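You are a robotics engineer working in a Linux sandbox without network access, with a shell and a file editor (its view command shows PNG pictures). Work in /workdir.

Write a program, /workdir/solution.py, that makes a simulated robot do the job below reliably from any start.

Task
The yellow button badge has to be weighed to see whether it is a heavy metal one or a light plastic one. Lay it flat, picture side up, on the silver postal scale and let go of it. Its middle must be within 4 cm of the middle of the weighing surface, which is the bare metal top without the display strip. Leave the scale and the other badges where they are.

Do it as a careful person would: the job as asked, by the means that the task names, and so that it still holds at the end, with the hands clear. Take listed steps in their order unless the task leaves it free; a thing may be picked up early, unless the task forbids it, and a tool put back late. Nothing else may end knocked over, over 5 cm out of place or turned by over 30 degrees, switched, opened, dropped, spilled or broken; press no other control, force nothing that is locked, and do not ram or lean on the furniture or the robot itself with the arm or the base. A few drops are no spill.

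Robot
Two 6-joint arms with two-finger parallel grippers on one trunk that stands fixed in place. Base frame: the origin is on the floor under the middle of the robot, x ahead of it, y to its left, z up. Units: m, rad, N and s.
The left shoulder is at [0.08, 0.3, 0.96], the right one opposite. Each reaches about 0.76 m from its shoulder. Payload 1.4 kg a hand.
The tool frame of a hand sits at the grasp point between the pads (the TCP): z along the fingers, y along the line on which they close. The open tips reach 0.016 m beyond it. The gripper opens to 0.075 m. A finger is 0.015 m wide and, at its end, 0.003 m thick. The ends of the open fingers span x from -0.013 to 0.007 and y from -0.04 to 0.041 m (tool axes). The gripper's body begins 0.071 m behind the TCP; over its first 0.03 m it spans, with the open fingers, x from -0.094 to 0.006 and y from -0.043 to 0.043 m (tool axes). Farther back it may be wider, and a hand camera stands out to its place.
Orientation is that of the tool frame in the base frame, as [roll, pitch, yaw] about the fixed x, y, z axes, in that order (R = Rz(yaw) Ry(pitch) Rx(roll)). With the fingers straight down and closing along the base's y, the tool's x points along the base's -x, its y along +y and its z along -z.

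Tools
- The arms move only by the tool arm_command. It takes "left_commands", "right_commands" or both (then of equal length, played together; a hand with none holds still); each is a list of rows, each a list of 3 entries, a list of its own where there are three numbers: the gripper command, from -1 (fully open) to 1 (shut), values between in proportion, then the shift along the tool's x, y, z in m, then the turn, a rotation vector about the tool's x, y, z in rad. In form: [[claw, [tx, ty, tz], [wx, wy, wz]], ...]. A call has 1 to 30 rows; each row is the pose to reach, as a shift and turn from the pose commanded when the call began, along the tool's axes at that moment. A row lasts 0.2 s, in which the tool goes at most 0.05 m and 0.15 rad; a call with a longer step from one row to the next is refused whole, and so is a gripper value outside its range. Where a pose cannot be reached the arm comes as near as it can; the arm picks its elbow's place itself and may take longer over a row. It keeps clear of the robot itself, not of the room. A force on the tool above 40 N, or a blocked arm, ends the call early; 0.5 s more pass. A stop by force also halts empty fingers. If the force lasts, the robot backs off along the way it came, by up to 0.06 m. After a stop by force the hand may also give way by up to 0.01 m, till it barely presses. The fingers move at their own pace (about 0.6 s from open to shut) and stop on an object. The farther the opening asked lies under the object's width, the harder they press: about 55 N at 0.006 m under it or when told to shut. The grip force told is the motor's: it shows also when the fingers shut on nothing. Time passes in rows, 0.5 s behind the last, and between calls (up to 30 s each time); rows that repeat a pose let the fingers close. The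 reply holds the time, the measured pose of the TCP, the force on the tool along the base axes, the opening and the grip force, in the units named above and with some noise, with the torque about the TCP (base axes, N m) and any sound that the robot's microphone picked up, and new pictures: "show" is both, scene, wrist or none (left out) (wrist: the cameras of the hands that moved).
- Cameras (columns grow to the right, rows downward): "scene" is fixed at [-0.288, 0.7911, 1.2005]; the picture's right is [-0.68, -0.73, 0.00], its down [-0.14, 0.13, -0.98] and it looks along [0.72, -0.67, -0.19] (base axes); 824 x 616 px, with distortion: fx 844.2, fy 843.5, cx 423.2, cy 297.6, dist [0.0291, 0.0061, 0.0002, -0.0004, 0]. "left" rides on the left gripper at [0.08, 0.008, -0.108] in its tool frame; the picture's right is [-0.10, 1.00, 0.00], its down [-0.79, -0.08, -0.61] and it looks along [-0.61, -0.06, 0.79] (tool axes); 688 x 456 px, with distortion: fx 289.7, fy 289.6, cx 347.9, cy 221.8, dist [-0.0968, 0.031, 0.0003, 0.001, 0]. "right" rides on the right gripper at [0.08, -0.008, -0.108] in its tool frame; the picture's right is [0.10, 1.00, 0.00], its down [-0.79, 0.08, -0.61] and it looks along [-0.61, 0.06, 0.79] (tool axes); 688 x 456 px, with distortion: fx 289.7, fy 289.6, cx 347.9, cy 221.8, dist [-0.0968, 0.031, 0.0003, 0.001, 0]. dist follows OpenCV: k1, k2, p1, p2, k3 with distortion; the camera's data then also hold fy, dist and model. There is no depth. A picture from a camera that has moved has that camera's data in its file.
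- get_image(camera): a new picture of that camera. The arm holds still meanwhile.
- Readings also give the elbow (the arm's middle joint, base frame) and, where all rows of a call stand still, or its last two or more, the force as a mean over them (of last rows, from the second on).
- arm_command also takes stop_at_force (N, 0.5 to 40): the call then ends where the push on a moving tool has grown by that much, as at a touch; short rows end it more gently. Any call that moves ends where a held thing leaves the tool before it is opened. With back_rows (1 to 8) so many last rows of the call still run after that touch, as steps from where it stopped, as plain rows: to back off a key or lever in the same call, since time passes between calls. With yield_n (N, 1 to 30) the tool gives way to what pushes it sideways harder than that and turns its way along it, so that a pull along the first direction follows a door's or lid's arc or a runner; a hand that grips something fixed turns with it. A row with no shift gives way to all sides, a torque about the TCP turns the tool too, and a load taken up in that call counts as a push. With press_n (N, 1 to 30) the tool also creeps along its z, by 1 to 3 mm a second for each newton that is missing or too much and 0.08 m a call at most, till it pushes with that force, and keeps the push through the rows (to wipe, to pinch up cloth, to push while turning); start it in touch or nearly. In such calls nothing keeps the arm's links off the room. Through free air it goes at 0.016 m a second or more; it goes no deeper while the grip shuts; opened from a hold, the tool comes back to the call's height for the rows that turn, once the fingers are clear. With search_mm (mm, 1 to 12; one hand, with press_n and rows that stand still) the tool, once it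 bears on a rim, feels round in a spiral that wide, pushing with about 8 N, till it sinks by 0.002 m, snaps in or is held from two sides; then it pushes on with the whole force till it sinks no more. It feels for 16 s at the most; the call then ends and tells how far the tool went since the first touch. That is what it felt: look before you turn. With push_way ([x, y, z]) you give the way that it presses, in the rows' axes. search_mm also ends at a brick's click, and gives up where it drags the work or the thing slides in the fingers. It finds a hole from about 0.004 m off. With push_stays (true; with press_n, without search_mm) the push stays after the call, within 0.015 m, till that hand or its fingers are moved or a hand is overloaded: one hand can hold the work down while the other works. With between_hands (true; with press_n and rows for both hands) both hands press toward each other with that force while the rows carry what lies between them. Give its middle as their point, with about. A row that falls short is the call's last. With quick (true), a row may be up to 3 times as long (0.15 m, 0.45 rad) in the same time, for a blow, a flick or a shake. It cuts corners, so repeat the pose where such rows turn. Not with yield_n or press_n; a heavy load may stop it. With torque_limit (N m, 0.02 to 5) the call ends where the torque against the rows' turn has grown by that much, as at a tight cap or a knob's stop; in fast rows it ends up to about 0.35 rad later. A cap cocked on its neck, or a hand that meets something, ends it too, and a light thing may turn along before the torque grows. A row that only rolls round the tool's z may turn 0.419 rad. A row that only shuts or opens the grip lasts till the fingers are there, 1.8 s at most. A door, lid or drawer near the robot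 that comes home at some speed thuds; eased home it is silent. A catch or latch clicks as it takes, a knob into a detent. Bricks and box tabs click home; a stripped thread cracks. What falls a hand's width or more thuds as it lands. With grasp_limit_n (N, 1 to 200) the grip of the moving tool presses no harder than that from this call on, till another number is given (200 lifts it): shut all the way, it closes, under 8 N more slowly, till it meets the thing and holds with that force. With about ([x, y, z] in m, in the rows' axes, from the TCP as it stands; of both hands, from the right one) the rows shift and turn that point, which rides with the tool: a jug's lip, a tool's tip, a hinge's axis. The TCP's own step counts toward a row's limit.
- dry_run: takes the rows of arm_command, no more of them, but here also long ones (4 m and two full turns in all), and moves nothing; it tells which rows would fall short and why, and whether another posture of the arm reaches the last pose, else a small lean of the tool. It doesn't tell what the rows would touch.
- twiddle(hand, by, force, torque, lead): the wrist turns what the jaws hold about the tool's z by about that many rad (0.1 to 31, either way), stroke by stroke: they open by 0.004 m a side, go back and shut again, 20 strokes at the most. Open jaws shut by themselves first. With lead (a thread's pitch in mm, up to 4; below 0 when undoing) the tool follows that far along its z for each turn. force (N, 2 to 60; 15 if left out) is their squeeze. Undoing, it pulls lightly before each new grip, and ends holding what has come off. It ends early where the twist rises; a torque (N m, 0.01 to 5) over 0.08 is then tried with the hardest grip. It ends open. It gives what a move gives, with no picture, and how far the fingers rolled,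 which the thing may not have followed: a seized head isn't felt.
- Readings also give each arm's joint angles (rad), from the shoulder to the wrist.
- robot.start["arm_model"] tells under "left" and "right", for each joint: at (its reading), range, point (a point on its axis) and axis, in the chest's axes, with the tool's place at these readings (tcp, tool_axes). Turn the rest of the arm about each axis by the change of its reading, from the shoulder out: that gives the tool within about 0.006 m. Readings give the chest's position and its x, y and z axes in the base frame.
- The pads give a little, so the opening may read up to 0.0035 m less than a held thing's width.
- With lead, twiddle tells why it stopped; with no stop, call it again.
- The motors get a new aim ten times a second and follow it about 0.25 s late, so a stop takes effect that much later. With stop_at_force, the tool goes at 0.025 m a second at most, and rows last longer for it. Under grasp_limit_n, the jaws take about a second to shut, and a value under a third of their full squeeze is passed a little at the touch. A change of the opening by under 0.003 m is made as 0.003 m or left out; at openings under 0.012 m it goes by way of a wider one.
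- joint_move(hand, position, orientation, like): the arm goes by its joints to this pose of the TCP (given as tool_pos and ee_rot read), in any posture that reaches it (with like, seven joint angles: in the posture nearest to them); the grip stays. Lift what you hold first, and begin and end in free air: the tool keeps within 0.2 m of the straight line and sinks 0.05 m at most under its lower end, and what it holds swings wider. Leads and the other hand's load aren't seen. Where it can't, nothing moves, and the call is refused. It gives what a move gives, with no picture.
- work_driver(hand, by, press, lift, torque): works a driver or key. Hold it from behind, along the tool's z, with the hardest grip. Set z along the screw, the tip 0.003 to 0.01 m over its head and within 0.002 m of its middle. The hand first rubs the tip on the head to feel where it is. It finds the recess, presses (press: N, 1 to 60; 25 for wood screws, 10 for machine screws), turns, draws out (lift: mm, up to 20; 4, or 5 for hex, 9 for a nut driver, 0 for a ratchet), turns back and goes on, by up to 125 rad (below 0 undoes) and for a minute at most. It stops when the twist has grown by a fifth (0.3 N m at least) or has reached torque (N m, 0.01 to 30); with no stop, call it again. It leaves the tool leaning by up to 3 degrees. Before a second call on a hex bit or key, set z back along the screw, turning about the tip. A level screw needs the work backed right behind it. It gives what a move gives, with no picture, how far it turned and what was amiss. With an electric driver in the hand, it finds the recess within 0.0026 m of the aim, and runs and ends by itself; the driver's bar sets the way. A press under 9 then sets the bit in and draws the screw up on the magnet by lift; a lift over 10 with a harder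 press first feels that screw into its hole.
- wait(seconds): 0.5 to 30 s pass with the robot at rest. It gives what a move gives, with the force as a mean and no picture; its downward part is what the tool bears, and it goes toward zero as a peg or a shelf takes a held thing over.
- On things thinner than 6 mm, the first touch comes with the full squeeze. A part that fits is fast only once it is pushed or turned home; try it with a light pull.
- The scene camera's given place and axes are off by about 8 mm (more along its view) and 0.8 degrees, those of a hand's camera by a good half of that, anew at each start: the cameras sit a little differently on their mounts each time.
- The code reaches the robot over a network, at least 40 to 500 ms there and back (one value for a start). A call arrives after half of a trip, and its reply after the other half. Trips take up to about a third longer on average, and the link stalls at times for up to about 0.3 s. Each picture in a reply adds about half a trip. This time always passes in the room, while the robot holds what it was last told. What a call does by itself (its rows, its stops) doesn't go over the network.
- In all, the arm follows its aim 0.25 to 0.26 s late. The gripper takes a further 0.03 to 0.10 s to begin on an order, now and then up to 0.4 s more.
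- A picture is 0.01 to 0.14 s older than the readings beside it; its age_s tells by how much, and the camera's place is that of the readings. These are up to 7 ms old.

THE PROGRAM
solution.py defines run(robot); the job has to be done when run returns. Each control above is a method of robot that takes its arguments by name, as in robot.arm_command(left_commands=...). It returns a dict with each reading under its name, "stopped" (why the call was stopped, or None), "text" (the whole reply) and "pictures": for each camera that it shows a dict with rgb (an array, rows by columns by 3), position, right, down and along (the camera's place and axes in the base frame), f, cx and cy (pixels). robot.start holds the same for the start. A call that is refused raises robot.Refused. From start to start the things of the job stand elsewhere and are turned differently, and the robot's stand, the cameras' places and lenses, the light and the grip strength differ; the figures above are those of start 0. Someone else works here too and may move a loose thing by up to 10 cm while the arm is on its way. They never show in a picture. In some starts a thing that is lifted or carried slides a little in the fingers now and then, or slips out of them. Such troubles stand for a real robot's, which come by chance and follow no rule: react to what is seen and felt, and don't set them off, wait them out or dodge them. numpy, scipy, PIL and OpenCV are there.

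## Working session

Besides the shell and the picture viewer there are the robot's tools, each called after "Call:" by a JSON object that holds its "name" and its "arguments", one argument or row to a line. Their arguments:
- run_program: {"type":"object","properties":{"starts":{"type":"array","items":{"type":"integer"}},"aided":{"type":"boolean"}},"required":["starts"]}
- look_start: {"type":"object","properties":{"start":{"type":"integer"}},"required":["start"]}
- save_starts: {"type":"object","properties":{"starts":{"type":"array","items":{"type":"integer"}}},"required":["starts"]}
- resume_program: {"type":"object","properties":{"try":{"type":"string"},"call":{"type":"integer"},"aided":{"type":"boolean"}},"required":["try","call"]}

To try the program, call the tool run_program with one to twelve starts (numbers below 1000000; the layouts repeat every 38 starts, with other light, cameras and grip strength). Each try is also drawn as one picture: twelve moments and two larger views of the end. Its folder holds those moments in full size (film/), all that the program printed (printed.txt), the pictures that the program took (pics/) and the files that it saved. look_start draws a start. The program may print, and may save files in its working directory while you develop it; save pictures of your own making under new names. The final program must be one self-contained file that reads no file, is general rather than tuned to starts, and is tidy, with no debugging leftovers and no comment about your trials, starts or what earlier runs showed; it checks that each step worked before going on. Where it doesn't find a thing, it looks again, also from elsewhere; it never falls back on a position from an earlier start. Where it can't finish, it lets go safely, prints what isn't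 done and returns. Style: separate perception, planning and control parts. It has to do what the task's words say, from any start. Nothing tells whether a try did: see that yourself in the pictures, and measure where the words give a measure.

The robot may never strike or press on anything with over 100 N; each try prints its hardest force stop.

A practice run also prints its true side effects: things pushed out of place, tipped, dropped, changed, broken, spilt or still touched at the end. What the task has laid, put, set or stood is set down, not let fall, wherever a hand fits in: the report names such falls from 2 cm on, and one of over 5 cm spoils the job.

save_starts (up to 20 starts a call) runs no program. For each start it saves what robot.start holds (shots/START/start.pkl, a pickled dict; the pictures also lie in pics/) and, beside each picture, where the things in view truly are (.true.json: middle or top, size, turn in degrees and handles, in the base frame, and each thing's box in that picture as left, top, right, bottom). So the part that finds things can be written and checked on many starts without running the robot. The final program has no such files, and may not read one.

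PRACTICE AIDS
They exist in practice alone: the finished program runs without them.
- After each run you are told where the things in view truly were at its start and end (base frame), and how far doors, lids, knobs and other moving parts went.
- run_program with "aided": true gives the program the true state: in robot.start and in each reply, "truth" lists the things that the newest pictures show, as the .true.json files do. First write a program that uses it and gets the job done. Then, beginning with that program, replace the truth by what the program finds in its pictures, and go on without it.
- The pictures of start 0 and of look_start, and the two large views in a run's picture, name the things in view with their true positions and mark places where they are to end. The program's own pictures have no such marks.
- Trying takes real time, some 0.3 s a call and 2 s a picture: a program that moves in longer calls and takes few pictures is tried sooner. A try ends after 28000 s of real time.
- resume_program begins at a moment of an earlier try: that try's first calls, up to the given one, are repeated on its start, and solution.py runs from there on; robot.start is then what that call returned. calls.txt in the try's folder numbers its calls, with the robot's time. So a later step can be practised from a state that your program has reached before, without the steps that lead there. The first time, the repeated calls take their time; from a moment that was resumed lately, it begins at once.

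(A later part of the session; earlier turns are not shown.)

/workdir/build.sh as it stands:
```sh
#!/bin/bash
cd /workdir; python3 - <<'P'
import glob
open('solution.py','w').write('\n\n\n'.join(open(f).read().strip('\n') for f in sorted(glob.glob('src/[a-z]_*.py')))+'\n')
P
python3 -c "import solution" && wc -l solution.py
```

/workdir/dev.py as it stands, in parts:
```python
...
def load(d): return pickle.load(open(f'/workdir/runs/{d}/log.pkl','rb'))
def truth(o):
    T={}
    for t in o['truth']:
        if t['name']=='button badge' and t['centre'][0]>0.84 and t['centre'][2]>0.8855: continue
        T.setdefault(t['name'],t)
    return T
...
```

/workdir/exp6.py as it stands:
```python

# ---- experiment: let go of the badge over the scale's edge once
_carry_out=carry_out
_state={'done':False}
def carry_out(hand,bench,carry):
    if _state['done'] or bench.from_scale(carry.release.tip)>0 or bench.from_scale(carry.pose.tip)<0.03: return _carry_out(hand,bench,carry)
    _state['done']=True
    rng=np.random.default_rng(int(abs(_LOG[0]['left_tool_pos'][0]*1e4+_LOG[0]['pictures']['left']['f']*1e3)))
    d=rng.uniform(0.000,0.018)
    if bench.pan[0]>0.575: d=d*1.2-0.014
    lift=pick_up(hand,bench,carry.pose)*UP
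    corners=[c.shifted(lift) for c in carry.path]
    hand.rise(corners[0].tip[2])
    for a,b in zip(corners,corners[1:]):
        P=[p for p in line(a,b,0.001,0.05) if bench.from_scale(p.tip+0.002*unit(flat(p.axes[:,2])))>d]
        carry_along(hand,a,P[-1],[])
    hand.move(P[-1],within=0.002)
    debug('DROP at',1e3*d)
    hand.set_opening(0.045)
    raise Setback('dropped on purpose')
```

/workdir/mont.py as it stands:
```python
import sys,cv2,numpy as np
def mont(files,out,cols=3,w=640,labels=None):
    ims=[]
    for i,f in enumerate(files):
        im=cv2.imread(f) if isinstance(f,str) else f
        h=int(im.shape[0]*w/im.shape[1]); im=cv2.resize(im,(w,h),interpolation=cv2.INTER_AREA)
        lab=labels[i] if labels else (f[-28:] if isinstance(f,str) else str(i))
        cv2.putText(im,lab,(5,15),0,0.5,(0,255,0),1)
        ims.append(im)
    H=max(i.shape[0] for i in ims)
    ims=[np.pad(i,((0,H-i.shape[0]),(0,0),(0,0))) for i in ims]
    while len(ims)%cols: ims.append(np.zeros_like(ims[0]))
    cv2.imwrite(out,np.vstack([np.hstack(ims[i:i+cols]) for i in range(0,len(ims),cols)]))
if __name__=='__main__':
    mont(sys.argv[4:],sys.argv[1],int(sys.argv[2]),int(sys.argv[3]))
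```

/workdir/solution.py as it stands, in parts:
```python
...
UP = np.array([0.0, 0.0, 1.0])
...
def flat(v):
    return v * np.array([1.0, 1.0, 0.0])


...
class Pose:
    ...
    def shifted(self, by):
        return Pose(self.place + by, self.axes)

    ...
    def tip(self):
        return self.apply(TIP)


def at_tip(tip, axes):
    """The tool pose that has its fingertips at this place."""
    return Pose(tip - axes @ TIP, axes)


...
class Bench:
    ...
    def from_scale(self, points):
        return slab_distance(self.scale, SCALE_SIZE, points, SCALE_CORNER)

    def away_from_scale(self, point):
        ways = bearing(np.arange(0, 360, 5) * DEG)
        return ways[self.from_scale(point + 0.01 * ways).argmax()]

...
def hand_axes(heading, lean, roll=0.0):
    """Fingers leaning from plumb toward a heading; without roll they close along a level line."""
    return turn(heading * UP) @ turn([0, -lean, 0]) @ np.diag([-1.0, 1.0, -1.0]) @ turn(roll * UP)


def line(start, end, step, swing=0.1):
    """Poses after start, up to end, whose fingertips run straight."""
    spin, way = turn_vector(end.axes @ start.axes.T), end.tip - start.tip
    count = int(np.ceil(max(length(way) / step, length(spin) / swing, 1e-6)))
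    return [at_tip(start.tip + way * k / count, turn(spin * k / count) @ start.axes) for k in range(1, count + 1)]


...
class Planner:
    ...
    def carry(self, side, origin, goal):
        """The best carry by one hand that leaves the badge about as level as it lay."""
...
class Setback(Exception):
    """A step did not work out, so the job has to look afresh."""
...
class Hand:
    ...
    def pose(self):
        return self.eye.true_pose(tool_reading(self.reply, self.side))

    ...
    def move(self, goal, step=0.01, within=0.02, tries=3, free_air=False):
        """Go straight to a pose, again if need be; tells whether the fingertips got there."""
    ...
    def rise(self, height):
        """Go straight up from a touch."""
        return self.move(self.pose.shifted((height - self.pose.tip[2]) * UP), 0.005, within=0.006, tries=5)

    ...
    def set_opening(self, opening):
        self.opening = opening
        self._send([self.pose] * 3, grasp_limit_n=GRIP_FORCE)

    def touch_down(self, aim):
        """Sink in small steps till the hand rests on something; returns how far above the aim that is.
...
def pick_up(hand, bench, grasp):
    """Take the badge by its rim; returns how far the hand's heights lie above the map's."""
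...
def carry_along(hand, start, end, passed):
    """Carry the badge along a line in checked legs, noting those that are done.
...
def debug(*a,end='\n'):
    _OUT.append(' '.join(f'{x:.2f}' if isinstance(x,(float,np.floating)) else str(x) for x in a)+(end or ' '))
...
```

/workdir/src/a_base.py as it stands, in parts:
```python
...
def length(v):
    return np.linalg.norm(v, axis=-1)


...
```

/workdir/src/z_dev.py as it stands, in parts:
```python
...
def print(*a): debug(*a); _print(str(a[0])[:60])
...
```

```bash
cd /workdir && cat > exp7.py <<'EOF'

# ---- experiment: leave the badge right beside the scale once
_carry_out=carry_out
_state={'done':False}
def carry_out(hand,bench,carry):
    if _state['done'] or bench.from_scale(carry.release.tip)>0 or bench.from_scale(carry.pose.tip)<0.05: return _carry_out(hand,bench,carry)
    _state['done']=True
    rng=np.random.default_rng(int(abs(_LOG[0]['left_tool_pos'][0]*1e4+_LOG[0]['pictures']['left']['f']*1e3)))
    d=rng.uniform(0.019,0.026)
    lift=pick_up(hand,bench,carry.pose)*UP
    corners=[c.shifted(lift) for c in carry.path]
    z0=hand.pose.tip[2]
    hand.rise(corners[0].tip[2])
    for a,b in zip(corners,corners[1:]):
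        P=[p for p in line(a,b,0.001,0.05) if bench.from_scale(p.tip)>0.045]
        carry_along(hand,a,P[-1],[])
    away=bench.away_from_scale(P[-1].tip)
    axes=hand_axes(np.arctan2(*carry.pose.axes[1::-1,2]),np.arccos(-carry.pose.axes[2,2]))
    low=at_tip(flat(P[-1].tip)+z0*UP,P[-1].axes)
    hand.move(low.shifted(0.008*UP),0.004,within=0.005); hand.touch_down(low)
    far=bench.from_scale(hand.pose.tip)-d
    hand.move(hand.pose.shifted(-far*away),0.003,within=0.002,tries=5)
    debug('LEFT at',1e3*d)
    hand.set_opening(0.042)
    hand.move(hand.pose.shifted(0.03*UP),0.004)
    raise Setback('left on purpose')
EOF
./build.sh && cat exp7.py >> solution.py; (timeout 550 python3 t27.py drop 4 2>&1 | tail -20)
```

```text
1395 solution.py
108 bad 2 nudged 4 weak 0 time max 10.776581287384033
6 [710. -43.] D 0.699 scale -0.024 NONE
23 [666. 157.] D 0.622 scale 0.024 NONE
```

Call:
{"name": "run_program", "arguments": {
  "starts": [55,43,11,16,5,1,13,22],
  "aided": true
}}

```text
start 55: the program ran to its end; ended at 214 s after 124 calls; force stops 0; side effects: none; picture: runs/017_start55/film.png
truly, at the start (base frame, m): button badge middle [0.5, 0.269, 0.883], turned 55.0 degrees; postal scale pan top [0.552, 0.085, 0.898], turned 90.0 degrees; badge blank middle [0.55, 0.48, 0.883], turned 0.0 degrees; badge blank middle [0.55, 0.425, 0.883], turned 50.0 degrees; badge blank middle [0.55, 0.37, 0.883], turned 100.0 degrees; band shirt middle [0.771, -0.425, 0.885], its own corners [[0.653, -0.285, 0.882], [0.882, -0.284, 0.882], [0.723, -0.371, 0.883], [0.818, -0.371, 0.885]], 33% lying open; open disc mailer middle [0.59, -0.67, 0.888], turned -90.0 degrees; postal scale middle [0.57, 0.085, 0.889], turned 90.0 degrees; rubber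 stamp middle [0.62, 0.405, 0.919], turned -90.0 degrees
truly, at the end (base frame, m): button badge middle [0.552, 0.075, 0.901], turned 109.0 degrees; postal scale pan top [0.551, 0.082, 0.898], turned 91.0 degrees; badge blank middle [0.55, 0.37, 0.883], turned 100.0 degrees; badge blank middle [0.55, 0.425, 0.883], turned 50.0 degrees; rubber stamp middle [0.62, 0.405, 0.919], turned -90.0 degrees; badge blank middle [0.55, 0.48, 0.883], turned 0.0 degrees; postal scale middle [0.569, 0.083, 0.889], turned 91.0 degrees; postal scale tare button middle [0.654, 0.14, 0.899], slid to -0.0 (shut 0.0, open 0.002)
truly, parts that move: postal scale tare button slides from 0 (shut) to 2 (open) mm: -0 at the start, -0 to -0 on the way, -0 at the end
Looking again: left on purpose.
Done: the badge lies on the scale.

start 43: the program ran to its end; ended at 206 s after 134 calls; force stops 0; side effects: none; picture: runs/017_start43/film.png
truly, at the start (base frame, m): button badge middle [0.511, 0.281, 0.883], turned -117.0 degrees; postal scale pan top [0.552, 0.034, 0.898], turned 90.0 degrees; badge blank middle [0.55, 0.48, 0.883], turned 0.0 degrees; badge blank middle [0.55, 0.425, 0.883], turned 50.0 degrees; badge blank middle [0.55, 0.37, 0.883], turned 100.0 degrees; postal scale middle [0.57, 0.034, 0.889], turned 90.0 degrees; band shirt middle [0.771, -0.425, 0.885], its own corners [[0.653, -0.285, 0.882], [0.882, -0.284, 0.882], [0.723, -0.371, 0.883], [0.818, -0.371, 0.885]], 33% lying open; open disc mailer middle [0.59, -0.67, 0.888], turned -90.0 degrees; rubber stamp middle [0.62, 0.354, 0.919], turned -90.0 degrees
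truly, at the end (base frame, m): button badge middle [0.558, 0.039, 0.901], turned -71.0 degrees; postal scale pan top [0.552, 0.033, 0.898], turned 90.0 degrees; badge blank middle [0.55, 0.37, 0.883], turned 100.0 degrees; badge blank middle [0.55, 0.425, 0.883], turned 50.0 degrees; rubber stamp middle [0.62, 0.354, 0.919], turned -90.0 degrees; badge blank middle [0.55, 0.48, 0.883], turned 0.0 degrees; postal scale middle [0.57, 0.033, 0.889], turned 90.0 degrees; postal scale tare button middle [0.656, 0.089, 0.899], slid to -0.0 (shut 0.0, open 0.002)
truly, parts that move: postal scale tare button slides from 0 (shut) to 2 (open) mm: -0 at the start, -0 to -0 on the way, -0 at the end
Looking again: left on purpose.
Done: the badge lies on the scale.

start 11: the program ran to its end; ended at 223 s after 135 calls; force stops 0; side effects: none; picture: runs/017_start11/film.png
truly, at the start (base frame, m): button badge middle [0.524, 0.077, 0.883], turned 171.0 degrees; postal scale pan top [0.51, -0.15, 0.898], turned 90.0 degrees; badge blank middle [0.55, 0.32, 0.883], turned 100.0 degrees; badge blank middle [0.55, 0.375, 0.883], turned 50.0 degrees; badge blank middle [0.55, 0.43, 0.883], turned 0.0 degrees; postal scale middle [0.528, -0.15, 0.889], turned 90.0 degrees; rubber stamp middle [0.578, 0.17, 0.919], turned -90.0 degrees; postal scale tare button middle [0.614, -0.095, 0.899], slid to -0.0 (shut 0.0, open 0.002); band shirt middle [0.771, -0.475, 0.885], its own corners [[0.653, -0.335, 0.882], [0.882, -0.334, 0.882], [0.723, -0.421, 0.883], [0.818, -0.421, 0.885]], 33% lying open
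truly, at the end (base frame, m): button badge middle [0.51, -0.16, 0.901], turned 179.0 degrees; postal scale pan top [0.508, -0.158, 0.898], turned 92.0 degrees; badge blank middle [0.55, 0.32, 0.883], turned 100.0 degrees; postal scale middle [0.526, -0.157, 0.889], turned 92.0 degrees; badge blank middle [0.55, 0.375, 0.883], turned 50.0 degrees; badge blank middle [0.55, 0.43, 0.883], turned 0.0 degrees; rubber stamp middle [0.578, 0.17, 0.919], turned -90.0 degrees; postal scale tare button middle [0.61, -0.098, 0.899], slid to -0.0 (shut 0.0, open 0.002)
truly, parts that move: postal scale tare button slides from 0 (shut) to 2 (open) mm: -0 at the start, -0 to -0 on the way, -0 at the end
Looking again: left on purpose.
Done: the badge lies on the scale.

start 16: the program ran to its end; ended at 297 s after 182 calls; force stops 0; side effects: none; picture: runs/017_start16/film.png
truly, at the start (base frame, m): button badge middle [0.616, 0.087, 0.883], turned 113.0 degrees; postal scale pan top [0.552, -0.129, 0.898], turned 90.0 degrees; badge blank middle [0.55, 0.37, 0.883], turned 100.0 degrees; badge blank middle [0.55, 0.425, 0.883], turned 50.0 degrees; badge blank middle [0.55, 0.48, 0.883], turned 0.0 degrees; postal scale middle [0.57, -0.129, 0.889], turned 90.0 degrees; rubber stamp middle [0.62, 0.191, 0.919], turned -90.0 degrees; postal scale tare button middle [0.656, -0.074, 0.899], slid to -0.0 (shut 0.0, open 0.002); band shirt middle [0.771, -0.425, 0.885], its own corners [[0.653, -0.285, 0.882], [0.882, -0.284, 0.882], [0.723, -0.371, 0.883], [0.818, -0.371, 0.885]], 33% lying open; open disc mailer middle [0.59, -0.67, 0.888], turned -90.0 degrees
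truly, at the end (base frame, m): button badge middle [0.553, -0.14, 0.901], turned 67.0 degrees; postal scale pan top [0.549, -0.141, 0.898], turned 91.0 degrees; badge blank middle [0.55, 0.37, 0.883], turned 100.0 degrees; badge blank middle [0.55, 0.425, 0.883], turned 50.0 degrees; postal scale middle [0.567, -0.141, 0.889], turned 91.0 degrees; badge blank middle [0.55, 0.48, 0.883], turned 0.0 degrees; rubber stamp middle [0.62, 0.191, 0.919], turned -90.0 degrees; postal scale tare button middle [0.653, -0.085, 0.899], slid to -0.0 (shut 0.0, open 0.002)
truly, parts that move: postal scale tare button slides from 0 (shut) to 2 (open) mm: -0 at the start, -0 to -0 on the way, -0 at the end
Looking again: left on purpose.
Done: the badge lies on the scale.

start 5: the program ran to its end; ended at 226 s after 141 calls; force stops 0; side effects: none; picture: runs/017_start5/film.png
truly, at the start (base frame, m): button badge middle [0.511, 0.281, 0.883], turned -117.0 degrees; postal scale pan top [0.552, 0.034, 0.898], turned 90.0 degrees; badge blank middle [0.55, 0.48, 0.883], turned 0.0 degrees; badge blank middle [0.55, 0.425, 0.883], turned 50.0 degrees; badge blank middle [0.55, 0.37, 0.883], turned 100.0 degrees; postal scale middle [0.57, 0.034, 0.889], turned 90.0 degrees; band shirt middle [0.771, -0.425, 0.885], its own corners [[0.653, -0.285, 0.882], [0.882, -0.284, 0.882], [0.723, -0.371, 0.883], [0.818, -0.371, 0.885]], 33% lying open; open disc mailer middle [0.59, -0.67, 0.888], turned -90.0 degrees; rubber stamp middle [0.62, 0.354, 0.919], turned -90.0 degrees
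truly, at the end (base frame, m): button badge middle [0.557, 0.039, 0.901], turned -66.0 degrees; postal scale pan top [0.552, 0.033, 0.898], turned 90.0 degrees; badge blank middle [0.55, 0.37, 0.883], turned 100.0 degrees; badge blank middle [0.55, 0.425, 0.883], turned 50.0 degrees; rubber stamp middle [0.62, 0.354, 0.919], turned -90.0 degrees; badge blank middle [0.55, 0.48, 0.883], turned 0.0 degrees; postal scale middle [0.57, 0.033, 0.889], turned 90.0 degrees; postal scale tare button middle [0.656, 0.089, 0.899], slid to -0.0 (shut 0.0, open 0.002)
truly, parts that move: postal scale tare button slides from 0 (shut) to 2 (open) mm: -0 at the start, -0 to -0 on the way, -0 at the end; badge press lever turns from -62 (shut) to 0 (open) degrees: -62 at the start, -62 to -62 on the way, -62 at the end
Looking again: left on purpose.
Done: the badge lies on the scale.

start 1: the program ran to its end; ended at 251 s after 148 calls; force stops 0; side effects: none; picture: runs/017_start1/film.png
truly, at the start (base frame, m): button badge middle [0.497, 0.185, 0.883], turned -44.0 degrees; postal scale pan top [0.552, -0.119, 0.898], turned 90.0 degrees; rubber stamp middle [0.62, 0.201, 0.919], turned -90.0 degrees; postal scale middle [0.57, -0.119, 0.889], turned 90.0 degrees; postal scale tare button middle [0.656, -0.064, 0.899], slid to -0.0 (shut 0.0, open 0.002); band shirt middle [0.771, -0.475, 0.885], its own corners [[0.653, -0.335, 0.882], [0.882, -0.334, 0.882], [0.723, -0.421, 0.883], [0.818, -0.421, 0.885]], 33% lying open
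truly, at the end (base frame, m): button badge middle [0.549, -0.114, 0.901], turned -16.0 degrees; postal scale pan top [0.552, -0.119, 0.898], turned 90.0 degrees; badge blank middle [0.55, 0.32, 0.883], turned 100.0 degrees; badge blank middle [0.55, 0.375, 0.883], turned 50.0 degrees; badge blank middle [0.55, 0.43, 0.883], turned 0.0 degrees; rubber stamp middle [0.62, 0.201, 0.919], turned -90.0 degrees; postal scale middle [0.57, -0.119, 0.889], turned 90.0 degrees; postal scale tare button middle [0.656, -0.064, 0.899], slid to -0.0 (shut 0.0, open 0.002)
truly, parts that move: postal scale tare button slides from 0 (shut) to 2 (open) mm: -0 at the start, -0 to -0 on the way, -0 at the end
Looking again: left on purpose.
Done: the badge lies on the scale.

start 13: the program ran to its end; ended at 208 s after 139 calls; force stops 0; side effects: none; picture: runs/017_start13/film.png
truly, at the start (base frame, m): button badge middle [0.596, 0.216, 0.883], turned -7.0 degrees; postal scale pan top [0.552, 0.023, 0.898], turned 90.0 degrees; badge blank middle [0.55, 0.37, 0.883], turned 100.0 degrees; badge blank middle [0.55, 0.425, 0.883], turned 50.0 degrees; rubber stamp middle [0.62, 0.343, 0.919], turned -90.0 degrees; badge blank middle [0.55, 0.48, 0.883], turned 0.0 degrees; postal scale middle [0.57, 0.023, 0.889], turned 90.0 degrees; postal scale tare button middle [0.656, 0.078, 0.899], slid to -0.0 (shut 0.0, open 0.002); band shirt middle [0.771, -0.425, 0.885], its own corners [[0.653, -0.285, 0.882], [0.882, -0.284, 0.882], [0.723, -0.371, 0.883], [0.818, -0.371, 0.885]], 33% lying open; open disc mailer middle [0.59, -0.67, 0.888], turned -90.0 degrees
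truly, at the end (base frame, m): button badge middle [0.551, 0.011, 0.901], turned 24.0 degrees; postal scale pan top [0.55, 0.018, 0.898], turned 91.0 degrees; badge blank middle [0.55, 0.37, 0.883], turned 100.0 degrees; badge blank middle [0.55, 0.425, 0.883], turned 50.0 degrees; rubber stamp middle [0.62, 0.343, 0.919], turned -90.0 degrees; badge blank middle [0.55, 0.48, 0.883], turned 0.0 degrees; postal scale middle [0.568, 0.019, 0.889], turned 91.0 degrees; postal scale tare button middle [0.653, 0.076, 0.899], slid to -0.0 (shut 0.0, open 0.002)
truly, parts that move: postal scale tare button slides from 0 (shut) to 2 (open) mm: -0 at the start, -0 to -0 on the way, -0 at the end
Looking again: left on purpose.
Done: the badge lies on the scale.

start 22: the program ran to its end; ended at 337 s after 182 calls; force stops 0; side effects: none; picture: runs/017_start22/film.png
truly, at the start (base frame, m): button badge middle [0.602, 0.153, 0.883], turned -172.0 degrees; postal scale pan top [0.638, -0.1, 0.898], turned 90.0 degrees; badge blank middle [0.6, 0.37, 0.883], turned 100.0 degrees; badge blank middle [0.6, 0.425, 0.883], turned 50.0 degrees; badge blank middle [0.6, 0.48, 0.883], turned 0.0 degrees; rubber stamp middle [0.706, 0.22, 0.919], turned -90.0 degrees; postal scale middle [0.656, -0.1, 0.889], turned 90.0 degrees; postal scale tare button middle [0.742, -0.045, 0.899], slid to -0.0 (shut 0.0, open 0.002); band shirt middle [0.821, -0.425, 0.885], its own corners [[0.703, -0.285, 0.882], [0.932, -0.284, 0.882], [0.773, -0.371, 0.883], [0.868, -0.371, 0.885]], 33% lying open; open disc mailer middle [0.64, -0.67, 0.888], turned -90.0 degrees
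truly, at the end (base frame, m): button badge middle [0.638, -0.105, 0.901], turned -176.0 degrees; postal scale pan top [0.638, -0.1, 0.898], turned 90.0 degrees; badge blank middle [0.6, 0.37, 0.883], turned 100.0 degrees; badge blank middle [0.6, 0.425, 0.883], turned 50.0 degrees; badge blank middle [0.6, 0.48, 0.883], turned 0.0 degrees; rubber stamp middle [0.706, 0.22, 0.919], turned -90.0 degrees; postal scale middle [0.656, -0.1, 0.889], turned 90.0 degrees
truly, parts that move: postal scale tare button slides from 0 (shut) to 2 (open) mm: -0 at the start, -0 to -0 on the way, -0 at the end; badge press lever turns from -62 (shut) to 0 (open) degrees: -62 at the start, -62 to -62 on the way, -62 at the end; open disc mailer flap turns from 0 (shut) to 115 (open) degrees: 105 at the start, 105 to 105 on the way, 105 at the end
Looking again: left on purpose.
Looking again: stopped in row 7 (left hand): the held thing 
Done: the badge lies on the scale.
```

```bash
cd /workdir && cat > t29.py <<'EOF'
# when does the scale move?
from dev import *
import os,sys
for d in sorted(sum((glob.glob(f'runs/{a}_*') for a in sys.argv[1:]),[])):
    L=load(os.path.basename(d)); prev=None; grip=0; held0=False; out=[]
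    for i,o in enumerate(L[1:],1):
        if 'truth' not in o: continue
        h='left' if 'left_commands' in o['args'] else 'right'; held=0.03<o[h+'_grip_width']<0.04
        if held and not held0: grip+=1; gi=i
        held0=held
        T=truth(o) if all('centre' in t or t['name']!='button badge' for t in o['truth']) else {}
        if 'postal scale' in T:
            c=np.array(T['postal scale']['centre'])
            if prev is not None and length(c-prev)>0.0012:
                b=T.get('button badge',{}).get('centre',[0,0,0])
                out.append(f"  #{i} grip{grip}+{i-gi if grip else 0} {'held' if held else 'open'} d{np.round(1e3*(c-prev))} badge gap {1e3*(abs(b[1]-c[1])-.085-.019):.0f} h {1e3*(b[2]-.883):.0f}")
            prev=c if prev is None or length(c-prev)>0.0012 else prev
    print(os.path.basename(d),'grips',grip); print(*out,sep='\n') if out else None
EOF
python3 t29.py 017
```

```text
017_start1 grips 2
017_start11 grips 2
  #61 grip1+21 open d[ 0. -2.  0.] badge gap 11 h 0
  #62 grip1+22 open d[-2. -5.  0.] badge gap 16 h 0
017_start13 grips 2
  #59 grip1+22 open d[-2. -4.  0.] badge gap 9 h 0
017_start16 grips 3
  #51 grip1+19 held d[ 0. -2.  0.] badge gap 5 h 0
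  #53 grip1+21 open d[-1. -4.  0.] badge gap 8 h 0
  #54 grip1+22 open d[-3. -4.  0.] badge gap 6 h 0
  #55 grip1+23 open d[ 1. -2.  0.] badge gap 7 h 0
017_start22 grips 3
017_start43 grips 2
017_start5 grips 2
017_start55 grips 2
  #51 grip1+18 open d[-1. -2.  0.] badge gap 8 h 0
```

```bash
cd /workdir && ./build.sh && cat exp6.py >> solution.py && grep -c "" solution.py; grep -h "CARRY\|NUDGE" runs/017_*/dbg.txt | cut -c1-170
```

```text
1395 solution.py
1415
CARRY left 1.42 (0.494,0.187) r0.449 aside 0 lean 45 roll 0 spare 170 -> (0.548,-0.115) r0.641 aside 0 lean 51 roll 0 spare 33 corners 2
CARRY left 1.09 (0.528,-0.002) r0.557 aside -50 lean 48 roll 0 spare 54 -> (0.548,-0.115) r0.641 aside 0 lean 48 roll 0 spare 21 corners 2
CARRY right 1.73 (0.520,0.078) r0.595 aside 0 lean 35 roll 0 spare 27 -> (0.504,-0.149) r0.469 aside 0 lean 35 roll 0 spare 136 corners 2
CARRY left 1.23 (0.517,-0.035) r0.567 aside -30 lean 45 roll 0 spare 67 -> (0.505,-0.156) r0.637 aside -0 lean 45 roll 0 spare 22 corners 2
CARRY left 1.73 (0.598,0.215) r0.545 aside 0 lean 35 roll 0 spare 58 -> (0.552,0.021) r0.566 aside 0 lean 35 roll 0 spare 32 corners 2
CARRY left 1.05 (0.589,0.132) r0.555 aside -50 lean 42 roll 0 spare 32 -> (0.548,0.016) r0.565 aside 0 lean 42 roll 0 spare 64 corners 2
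CARRY left 1.38 (0.620,0.084) r0.601 aside -0 lean 48 roll 0 spare 68 -> (0.552,-0.131) r0.654 aside 0 lean 51 roll 0 spare 24 corners 2
CARRY left 0.61 (0.596,-0.036) r0.632 aside -30 lean 51 roll 0 spare 24 -> (0.478,0.001) r0.514 aside 0 lean 48 roll 0 spare 150 corners 2
CARRY right 1.59 (0.479,-0.012) r0.509 aside 40 lean 30 roll 0 spare 44 -> (0.552,-0.149) r0.515 aside -0 lean 30 roll 0 spare 46 corners 2
CARRY left 0.93 (0.603,0.151) r0.563 aside 0 lean 48 roll 0 spare 117 -> (0.623,-0.094) r0.687 aside 0 lean 54 roll 0 spare 17 corners 2
CARRY left 0.94 (0.614,0.013) r0.624 aside -30 lean 45 roll 0 spare 22 -> (0.558,0.081) r0.544 aside 0 lean 45 roll 0 spare 122 corners 2
CARRY right 1.57 (0.564,0.081) r0.632 aside -0 lean 45 roll 0 spare 24 -> (0.636,-0.105) r0.608 aside 0 lean 45 roll 0 spare 41 corners 2
CARRY left 1.79 (0.514,0.280) r0.454 aside -0 lean 30 roll 0 spare 138 -> (0.552,0.029) r0.562 aside 0 lean 30 roll 0 spare 40 corners 2
CARRY left 1.26 (0.538,0.145) r0.502 aside -70 lean 30 roll 0 spare 29 -> (0.552,0.029) r0.562 aside 0 lean 30 roll 0 spare 40 corners 2
CARRY left 1.79 (0.514,0.280) r0.454 aside 0 lean 30 roll 0 spare 136 -> (0.552,0.029) r0.562 aside 0 lean 30 roll 0 spare 38 corners 2
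CARRY left 1.23 (0.542,0.141) r0.507 aside -70 lean 30 roll 0 spare 25 -> (0.552,0.028) r0.562 aside 0 lean 30 roll 0 spare 38 corners 2
CARRY left 1.79 (0.502,0.267) r0.442 aside -0 lean 30 roll 0 spare 131 -> (0.552,0.081) r0.539 aside 0 lean 30 roll 0 spare 50 corners 2
CARRY left 1.26 (0.522,0.194) r0.474 aside -70 lean 30 roll 0 spare 50 -> (0.548,0.077) r0.537 aside 0 lean 30 roll 0 spare 52 corners 2
```

Call:
{"name": "run_program", "arguments": {
  "starts": [55,93,49,54,60,62,81,77],
  "aided": true
}}

```text
start 55: the program ran to its end; ended at 581 s after 290 calls; force stops 0; side effects: none; picture: runs/018_start55/film.png
truly, at the start (base frame, m): button badge middle [0.5, 0.269, 0.883], turned 55.0 degrees; postal scale pan top [0.552, 0.085, 0.898], turned 90.0 degrees; badge blank middle [0.55, 0.48, 0.883], turned 0.0 degrees; badge blank middle [0.55, 0.425, 0.883], turned 50.0 degrees; badge blank middle [0.55, 0.37, 0.883], turned 100.0 degrees; band shirt middle [0.771, -0.425, 0.885], its own corners [[0.653, -0.285, 0.882], [0.882, -0.284, 0.882], [0.723, -0.371, 0.883], [0.818, -0.371, 0.885]], 33% lying open; open disc mailer middle [0.59, -0.67, 0.888], turned -90.0 degrees; postal scale middle [0.57, 0.085, 0.889], turned 90.0 degrees; rubber stamp middle [0.62, 0.405, 0.919], turned -90.0 degrees
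truly, at the end (base frame, m): button badge middle [0.558, 0.081, 0.901], turned 111.0 degrees; postal scale pan top [0.552, 0.085, 0.898], turned 90.0 degrees; badge blank middle [0.55, 0.37, 0.883], turned 100.0 degrees; badge blank middle [0.55, 0.425, 0.883], turned 50.0 degrees; rubber stamp middle [0.62, 0.405, 0.919], turned -90.0 degrees; badge blank middle [0.55, 0.48, 0.883], turned 0.0 degrees; postal scale middle [0.57, 0.085, 0.889], turned 90.0 degrees; postal scale tare button middle [0.656, 0.14, 0.899], slid to -0.0 (shut 0.0, open 0.002)
truly, parts that move: postal scale tare button slides from 0 (shut) to 2 (open) mm: -0 at the start, -0 to -0 on the way, -0 at the end; badge press lever turns from -62 (shut) to 0 (open) degrees: -62 at the start, -62 to -62 on the way, -62 at the end; open disc mailer flap turns from 0 (shut) to 115 (open) degrees: 105 at the start, 105 to 105 on the way, 105 at the end
Looking again: dropped on purpose.
Looking again: the badge is not where it was.
Looking again: the badge is not where it was.
Looking again: the badge is not where it was.
Looking again: the badge does not slide.
Done: the badge lies on the scale.

start 93: the program ran to its end; ended at 175 s after 113 calls; force stops 0; side effects: none; picture: runs/018_start93/film.png
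truly, at the start (base frame, m): button badge middle [0.5, 0.269, 0.883], turned 55.0 degrees; postal scale pan top [0.552, 0.085, 0.898], turned 90.0 degrees; badge blank middle [0.55, 0.48, 0.883], turned 0.0 degrees; badge blank middle [0.55, 0.425, 0.883], turned 50.0 degrees; badge blank middle [0.55, 0.37, 0.883], turned 100.0 degrees; band shirt middle [0.771, -0.425, 0.885], its own corners [[0.653, -0.285, 0.882], [0.882, -0.284, 0.882], [0.723, -0.371, 0.883], [0.818, -0.371, 0.885]], 33% lying open; open disc mailer middle [0.59, -0.67, 0.888], turned -90.0 degrees; rubber stamp middle [0.62, 0.405, 0.919], turned -90.0 degrees; postal scale middle [0.57, 0.085, 0.889], turned 90.0 degrees
truly, at the end (base frame, m): button badge middle [0.557, 0.08, 0.901], turned 104.0 degrees; postal scale pan top [0.552, 0.085, 0.898], turned 90.0 degrees; badge blank middle [0.55, 0.37, 0.883], turned 100.0 degrees; badge blank middle [0.55, 0.425, 0.883], turned 50.0 degrees; badge blank middle [0.55, 0.48, 0.883], turned 0.0 degrees; rubber stamp middle [0.62, 0.405, 0.919], turned -90.0 degrees; postal scale middle [0.57, 0.085, 0.889], turned 90.0 degrees; postal scale tare button middle [0.656, 0.14, 0.899], slid to -0.0 (shut 0.0, open 0.002)
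truly, parts that move: postal scale tare button slides from 0 (shut) to 2 (open) mm: -0 at the start, -0 to -0 on the way, -0 at the end
Looking again: dropped on purpose.
Done: the badge lies on the scale.

start 49: the program ran to its end; ended at 270 s after 158 calls; force stops 0; side effects: none; picture: runs/018_start49/film.png
truly, at the start (base frame, m): button badge middle [0.524, 0.077, 0.883], turned 171.0 degrees; postal scale pan top [0.51, -0.15, 0.898], turned 90.0 degrees; badge blank middle [0.55, 0.32, 0.883], turned 100.0 degrees; postal scale middle [0.528, -0.15, 0.889], turned 90.0 degrees; rubber stamp middle [0.578, 0.17, 0.919], turned -90.0 degrees; postal scale tare button middle [0.614, -0.095, 0.899], slid to -0.0 (shut 0.0, open 0.002); band shirt middle [0.771, -0.475, 0.885], its own corners [[0.653, -0.335, 0.882], [0.882, -0.334, 0.882], [0.723, -0.421, 0.883], [0.818, -0.421, 0.885]], 33% lying open
truly, at the end (base frame, m): button badge middle [0.513, -0.153, 0.901], turned -91.0 degrees; postal scale pan top [0.51, -0.15, 0.898], turned 90.0 degrees; badge blank middle [0.55, 0.32, 0.883], turned 100.0 degrees; badge blank middle [0.55, 0.375, 0.883], turned 50.0 degrees; postal scale middle [0.528, -0.15, 0.889], turned 90.0 degrees; badge blank middle [0.55, 0.43, 0.883], turned 0.0 degrees; rubber stamp middle [0.578, 0.17, 0.919], turned -90.0 degrees; postal scale tare button middle [0.614, -0.095, 0.899], slid to -0.0 (shut 0.0, open 0.002)
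truly, parts that move: postal scale tare button slides from 0 (shut) to 2 (open) mm: -0 at the start, -0 to -0 on the way, -0 at the end; badge press lever turns from -62 (shut) to 0 (open) degrees: -62 at the start, -62 to -62 on the way, -62 at the end; open disc mailer flap turns from 0 (shut) to 115 (open) degrees: 105 at the start, 105 to 105 on the way, 105 at the end
Looking again: dropped on purpose.
Looking again: the badge is not where it was.
Done: the badge lies on the scale.

start 54: the program ran to its end; ended at 295 s after 154 calls; force stops 0; side effects: none; picture: runs/018_start54/film.png
truly, at the start (base frame, m): button badge middle [0.616, 0.087, 0.883], turned 113.0 degrees; postal scale pan top [0.552, -0.129, 0.898], turned 90.0 degrees; badge blank middle [0.55, 0.37, 0.883], turned 100.0 degrees; badge blank middle [0.55, 0.425, 0.883], turned 50.0 degrees; badge blank middle [0.55, 0.48, 0.883], turned 0.0 degrees; postal scale middle [0.57, -0.129, 0.889], turned 90.0 degrees; rubber stamp middle [0.62, 0.191, 0.919], turned -90.0 degrees; postal scale tare button middle [0.656, -0.074, 0.899], slid to -0.0 (shut 0.0, open 0.002); band shirt middle [0.771, -0.425, 0.885], its own corners [[0.653, -0.285, 0.882], [0.882, -0.284, 0.882], [0.723, -0.371, 0.883], [0.818, -0.371, 0.885]], 33% lying open; open disc mailer middle [0.59, -0.67, 0.888], turned -90.0 degrees
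truly, at the end (base frame, m): button badge middle [0.552, -0.138, 0.901], turned 141.0 degrees; postal scale pan top [0.552, -0.129, 0.898], turned 90.0 degrees; badge blank middle [0.55, 0.37, 0.883], turned 100.0 degrees; badge blank middle [0.55, 0.425, 0.883], turned 50.0 degrees; badge blank middle [0.55, 0.48, 0.883], turned 0.0 degrees; rubber stamp middle [0.62, 0.191, 0.919], turned -90.0 degrees; postal scale middle [0.57, -0.129, 0.889], turned 90.0 degrees; postal scale tare button middle [0.656, -0.074, 0.899], slid to -0.0 (shut 0.0, open 0.002)
truly, parts that move: postal scale tare button slides from 0 (shut) to 2 (open) mm: -0 at the start, -0 to -0 on the way, -0 at the end
Looking again: dropped on purpose.
Done: the badge lies on the scale.

start 60: the program ran to its end; ended at 567 s after 332 calls; force stops 0; side effects: none; picture: runs/018_start60/film.png
truly, at the start (base frame, m): button badge middle [0.602, 0.153, 0.883], turned -172.0 degrees; postal scale pan top [0.638, -0.1, 0.898], turned 90.0 degrees; badge blank middle [0.6, 0.37, 0.883], turned 100.0 degrees; badge blank middle [0.6, 0.425, 0.883], turned 50.0 degrees; badge blank middle [0.6, 0.48, 0.883], turned 0.0 degrees; rubber stamp middle [0.706, 0.22, 0.919], turned -90.0 degrees; postal scale middle [0.656, -0.1, 0.889], turned 90.0 degrees; postal scale tare button middle [0.742, -0.045, 0.899], slid to -0.0 (shut 0.0, open 0.002); band shirt middle [0.821, -0.425, 0.885], its own corners [[0.703, -0.285, 0.882], [0.932, -0.284, 0.882], [0.773, -0.371, 0.883], [0.868, -0.371, 0.885]], 33% lying open; open disc mailer middle [0.64, -0.67, 0.888], turned -90.0 degrees
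truly, at the end (base frame, m): button badge middle [0.628, -0.088, 0.901], turned -170.0 degrees; postal scale pan top [0.638, -0.1, 0.898], turned 90.0 degrees; badge blank middle [0.6, 0.37, 0.883], turned 100.0 degrees; badge blank middle [0.6, 0.425, 0.883], turned 50.0 degrees; badge blank middle [0.6, 0.48, 0.883], turned 0.0 degrees; rubber stamp middle [0.706, 0.22, 0.919], turned -90.0 degrees; postal scale middle [0.656, -0.1, 0.889], turned 90.0 degrees
truly, parts that move: postal scale tare button slides from 0 (shut) to 2 (open) mm: -0 at the start, -0 to -0 on the way, -0 at the end; badge press lever turns from -62 (shut) to 0 (open) degrees: -62 at the start, -62 to -62 on the way, -62 at the end; open disc mailer flap turns from 0 (shut) to 115 (open) degrees: 105 at the start, 105 to 105 on the way, 105 at the end
Looking again: dropped on purpose.
Looking again: the badge is not where it was.
Looking again: the badge is not where it was.
Done: the badge lies on the scale.

start 62: the program ran to its end; ended at 341 s after 192 calls; force stops 0; side effects: none; picture: runs/018_start62/film.png
truly, at the start (base frame, m): button badge middle [0.585, 0.196, 0.883], turned 172.0 degrees; postal scale pan top [0.602, -0.018, 0.898], turned 90.0 degrees; badge blank middle [0.6, 0.42, 0.883], turned 100.0 degrees; badge blank middle [0.6, 0.475, 0.883], turned 50.0 degrees; rubber stamp middle [0.67, 0.302, 0.919], turned -90.0 degrees; badge blank middle [0.6, 0.53, 0.883], turned 0.0 degrees; postal scale middle [0.62, -0.018, 0.889], turned 90.0 degrees; open disc mailer middle [0.64, -0.62, 0.888], turned -90.0 degrees; postal scale tare button middle [0.706, 0.037, 0.899], slid to -0.0 (shut 0.0, open 0.002); band shirt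 middle [0.821, -0.375, 0.885], its own corners [[0.703, -0.235, 0.882], [0.932, -0.234, 0.882], [0.773, -0.321, 0.883], [0.868, -0.321, 0.885]], 33% lying open
truly, at the end (base frame, m): button badge middle [0.61, -0.009, 0.901], turned -158.0 degrees; postal scale pan top [0.602, -0.018, 0.898], turned 90.0 degrees; badge blank middle [0.6, 0.42, 0.883], turned 100.0 degrees; rubber stamp middle [0.67, 0.302, 0.919], turned -90.0 degrees; badge blank middle [0.6, 0.475, 0.883], turned 50.0 degrees; badge blank middle [0.6, 0.53, 0.883], turned 0.0 degrees; postal scale middle [0.62, -0.018, 0.889], turned 90.0 degrees
truly, parts that move: postal scale tare button slides from 0 (shut) to 2 (open) mm: -0 at the start, -0 to -0 on the way, -0 at the end; open disc mailer flap turns from 0 (shut) to 115 (open) degrees: 105 at the start, 105 to 105 on the way, 105 at the end
Looking again: dropped on purpose.
Looking again: the badge does not slide.
Done: the badge lies on the scale.

start 81: the program ran to its end; ended at 529 s after 293 calls; force stops 0; side effects: none; picture: runs/018_start81/film.png
truly, at the start (base frame, m): button badge middle [0.511, 0.281, 0.883], turned -117.0 degrees; postal scale pan top [0.552, 0.034, 0.898], turned 90.0 degrees; badge blank middle [0.55, 0.48, 0.883], turned 0.0 degrees; badge blank middle [0.55, 0.425, 0.883], turned 50.0 degrees; badge blank middle [0.55, 0.37, 0.883], turned 100.0 degrees; postal scale middle [0.57, 0.034, 0.889], turned 90.0 degrees; band shirt middle [0.771, -0.425, 0.885], its own corners [[0.653, -0.285, 0.882], [0.882, -0.284, 0.882], [0.723, -0.371, 0.883], [0.818, -0.371, 0.885]], 33% lying open; open disc mailer middle [0.59, -0.67, 0.888], turned -90.0 degrees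; rubber stamp middle [0.62, 0.354, 0.919], turned -90.0 degrees
truly, at the end (base frame, m): button badge middle [0.551, 0.041, 0.901], turned -152.0 degrees; postal scale pan top [0.552, 0.034, 0.898], turned 90.0 degrees; badge blank middle [0.55, 0.37, 0.883], turned 100.0 degrees; badge blank middle [0.55, 0.425, 0.883], turned 50.0 degrees; rubber stamp middle [0.62, 0.354, 0.919], turned -90.0 degrees; badge blank middle [0.55, 0.48, 0.883], turned 0.0 degrees; postal scale middle [0.57, 0.034, 0.889], turned 90.0 degrees; postal scale tare button middle [0.656, 0.089, 0.899], slid to -0.0 (shut 0.0, open 0.002)
truly, parts that move: postal scale tare button slides from 0 (shut) to 2 (open) mm: -0 at the start, -0 to -0 on the way, -0 at the end; badge press lever turns from -62 (shut) to 0 (open) degrees: -62 at the start, -62 to -62 on the way, -62 at the end; open disc mailer flap turns from 0 (shut) to 115 (open) degrees: 105 at the start, 105 to 105 on the way, 105 at the end
Looking again: dropped on purpose.
Looking again: the badge does not slide.
Looking again: the badge does not come clear of the scale.
Looking again: the badge is not where it was.
Done: the badge lies on the scale.

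start 77: the program ran to its end; ended at 175 s after 101 calls; force stops 0; side effects: none; picture: runs/018_start77/film.png
truly, at the start (base frame, m): button badge middle [0.497, 0.185, 0.883], turned -44.0 degrees; postal scale pan top [0.552, -0.119, 0.898], turned 90.0 degrees; badge blank middle [0.55, 0.32, 0.883], turned 100.0 degrees; badge blank middle [0.55, 0.375, 0.883], turned 50.0 degrees; badge blank middle [0.55, 0.43, 0.883], turned 0.0 degrees; rubber stamp middle [0.62, 0.201, 0.919], turned -90.0 degrees; postal scale middle [0.57, -0.119, 0.889], turned 90.0 degrees; postal scale tare button middle [0.656, -0.064, 0.899], slid to -0.0 (shut 0.0, open 0.002); band shirt middle [0.771, -0.475, 0.885], its own corners [[0.653, -0.335, 0.882], [0.882, -0.334, 0.882], [0.723, -0.421, 0.883], [0.818, -0.421, 0.885]], 33% lying open
truly, at the end (base frame, m): button badge middle [0.551, -0.113, 0.901], turned -66.0 degrees; postal scale pan top [0.552, -0.119, 0.898], turned 90.0 degrees; badge blank middle [0.55, 0.32, 0.883], turned 100.0 degrees; badge blank middle [0.55, 0.375, 0.883], turned 50.0 degrees; badge blank middle [0.55, 0.43, 0.883], turned 0.0 degrees; rubber stamp middle [0.62, 0.201, 0.919], turned -90.0 degrees; postal scale middle [0.57, -0.119, 0.889], turned 90.0 degrees; postal scale tare button middle [0.656, -0.064, 0.899], slid to -0.0 (shut 0.0, open 0.002)
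truly, parts that move: postal scale tare button slides from 0 (shut) to 2 (open) mm: -0 at the start, -0 to -0 on the way, -0 at the end; badge press lever turns from -62 (shut) to 0 (open) degrees: -62 at the start, -62 to -62 on the way, -62 at the end
Looking again: the badge is not where it was.
Done: the badge lies on the scale.
```

```bash
cd /workdir && for s in 55 60 81; do echo == $s; grep -v "^#[0-9# ]*$\|sight\|^touch\|^width" runs/018_start$s/dbg.txt | cut -c1-150; python3 -c "
from dev import *
L=load('018_start$s'); prev=None
for i,o in enumerate(L):
    if 'truth' in o:
        T=truth(o)
        if 'button badge' in T:
            c=np.array(T['button badge']['centre'])
            h='left' if 'args' in o and 'left_commands' in o['args'] else 'right'
            if (prev is None or length(c-prev)>.003) and not 0.03<o[h+'_grip_width']<.04: print('  true #',i,np.round(c*1e3),T['button badge'].get('tilt'),end=';'); prev=c
print()
"; done
```

```text
== 55
badge [503.5 266.4 876.4]  pan [554.   80.  894.4]
CARRY left 1.79 (0.501,0.267) r0.442 aside 0 lean 30 roll 0 spare 131 -> (0.552,0.081) r0.539 aside 0 lean 30 roll 0 spare 50 corners 2
DROP at 15.47
Looking again: dropped on purpose.
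badge [540.1 181.2 876.4]  pan [554.   80.  894.4]
CARRY left 0.59 (0.540,0.183) r0.494 aside -70 lean 45 roll 0 spare 49 -> (0.538,0.240) r0.481 aside -0 lean 45 roll 0 spare 177 corners 2
#64 Looking again: the badge is not where it was.
badge [539.4 181.  876.4]  pan [554.   80.  894.4]
NUDGE left 0.58 (0.565,0.173) r0.521 aside -15 lean 24 roll -90 spare 74 way [-43.5  11.6   0. ]
#92 Looking again: the badge is not where it was.
badge [535.9 183.4 876.4]  pan [554.   80.  894.4]
CARRY left 0.63 (0.536,0.185) r0.489 aside -70 lean 30 roll 0 spare 35 -> (0.538,0.240) r0.481 aside -0 lean 30 roll 0 spare 107 corners 2
#132 Looking again: the badge is not where it was.
badge [532.2 181.9 885.4] propped pan [554.   80.  894.4]
NUDGE left 1.16 (0.533,0.148) r0.497 aside 3 lean 24 roll 0 spare 59 way [ 0. 25.  0.]
Looking again: the badge does not slide.
badge [529.9 190.8 876.4]  pan [554.   80.  894.4]
CARRY left 0.83 (0.530,0.193) r0.481 aside -70 lean 30 roll 0 spare 43 -> (0.552,0.081) r0.539 aside 0 lean 30 roll 0 spare 48 corners 2
badge [559.8  77.8 894.4]  pan [554.   84.  894.4]
Done: the badge lies on the scale.
  true # 0 [500. 269. 883.] 0;  true # 46 [529. 185. 892.] 32;  true # 194 [529. 192. 883.] 0;  true # 274 [558.  81. 901.] 0;
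== 60
badge [604.6 150.6 880.4]  pan [ 638.  -104.   898.4]
CARRY left 0.99 (0.603,0.151) r0.563 aside -0 lean 48 roll 0 spare 120 -> (0.623,-0.094) r0.687 aside -0 lean 54 roll 0 spare 20 corners 2
DROP at 2.91
Looking again: dropped on purpose.
badge [614.4  -1.8 889.4] propped pan [ 638.  -100.   898.4]
NUDGE left 0.92 (0.615,-0.037) r0.649 aside 2 lean 48 roll 0 spare 33 way [ 0. 25.  0.]
badge [609.8   1.4 889.4] propped pan [ 638.  -100.   898.4]
NUDGE right 0.92 (0.609,-0.032) r0.611 aside 2 lean 48 roll 0 spare 52 way [ 0. 25.  0.]
badge [608.8   1.4 889.4] propped pan [ 638.  -100.   898.4]
NUDGE right 0.88 (0.611,-0.033) r0.612 aside 2 lean 42 roll -30 spare 35 way [ 0. 25.  0.]
badge [614.9  -0.7 889.4] propped pan [ 638.  -104.   898.4]
NUDGE left 0.87 (0.614,-0.036) r0.648 aside -13 lean 48 roll 0 spare 28 way [ 0. 25.  0.]
#181 Looking again: the badge is not where it was.
badge [614.6  -0.6 889.4] propped pan [ 638.  -104.   898.4]
NUDGE left 0.87 (0.617,-0.035) r0.649 aside 17 lean 48 roll 0 spare 26 way [ 0. 25.  0.]
#197 Looking again: the badge is not where it was.
badge [611.6   0.3 880.4]  pan [ 638.  -104.   898.4]
NUDGE left 1.01 (0.637,-0.003) r0.652 aside -1 lean 48 roll 0 spare 35 way [-43.5  11.6   0. ]
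badge [564.9  20.7 880.4]  pan [ 638.  -104.   898.4]
CARRY left 0.93 (0.564,0.022) r0.575 aside -30 lean 45 roll 0 spare 72 -> (0.623,-0.094) r0.687 aside -0 lean 54 roll 0 spare 20 corners 2
badge [627.7 -90.3 898.4]  pan [ 638.  -104.   898.4]
Done: the badge lies on the scale.
  true # 0 [602. 153. 883.] 0;  true # 44 [617.  -1. 893.] 32;  true # 45 [617.   2. 892.] 30;  true # 85 [616.   5. 883.] 0;  true # 248 [605.  10. 883.] 0;  true # 249 [597.  13. 883.] 0;  true # 250 [591.  15. 883.] 0;  true # 251 [587.  16. 883.] 0;  true # 252 [580.  17. 883.] 0;  true # 253 [574.  19. 883.] 0;  true # 254 [564.  23. 883.] 0;  true # 315 [628. -88. 901.] 0;
== 81
badge [515.5 279.4 879.8]  pan [554.   28.  897.8]
CARRY left 1.79 (0.513,0.279) r0.454 aside -0 lean 30 roll 0 spare 138 -> (0.552,0.029) r0.562 aside 0 lean 30 roll 0 spare 40 corners 2
DROP at 8.29
Looking again: dropped on purpose.
badge [544.7 129.1 888.8] propped pan [554.   28.  897.8]
NUDGE left 1.16 (0.545,0.095) r0.527 aside 3 lean 24 roll 0 spare 45 way [ 0. 25.  0.]
Looking again: the badge does not slide.
badge [542.2 132.5 879.8]  pan [554.   28.  897.8]
CARRY left 1.05 (0.542,0.134) r0.510 aside -70 lean 30 roll 0 spare 29 -> (0.552,0.029) r0.562 aside 0 lean 30 roll 0 spare 41 corners 2
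[short#145] Looking again: the badge does not come clear of the scale.
badge [537.9 152.6 879.8]  pan [554.   28.  897.8]
CARRY left 1.44 (0.538,0.155) r0.499 aside -70 lean 30 roll 0 spare 28 -> (0.552,0.029) r0.562 aside 0 lean 30 roll 0 spare 39 corners 2
#193 Looking again: the badge is not where it was.
badge [627.8 164.6 879.8]  pan [554.   28.  897.8]
CARRY left 1.61 (0.626,0.165) r0.582 aside 0 lean 30 roll 0 spare 26 -> (0.552,0.029) r0.562 aside 0 lean 30 roll 0 spare 39 corners 2
badge [551.1  36.9 897.8]  pan [554.   28.  897.8]
Done: the badge lies on the scale.
  true # 0 [511. 281. 883.] 0;  true # 46 [537. 136. 892.] 30;  true # 85 [537. 139. 883.] 0;  true # 145 [536. 157. 883.] 0;  true # 191 [626. 169. 883.] 0;  true # 277 [551.  41. 901.] 0;
```

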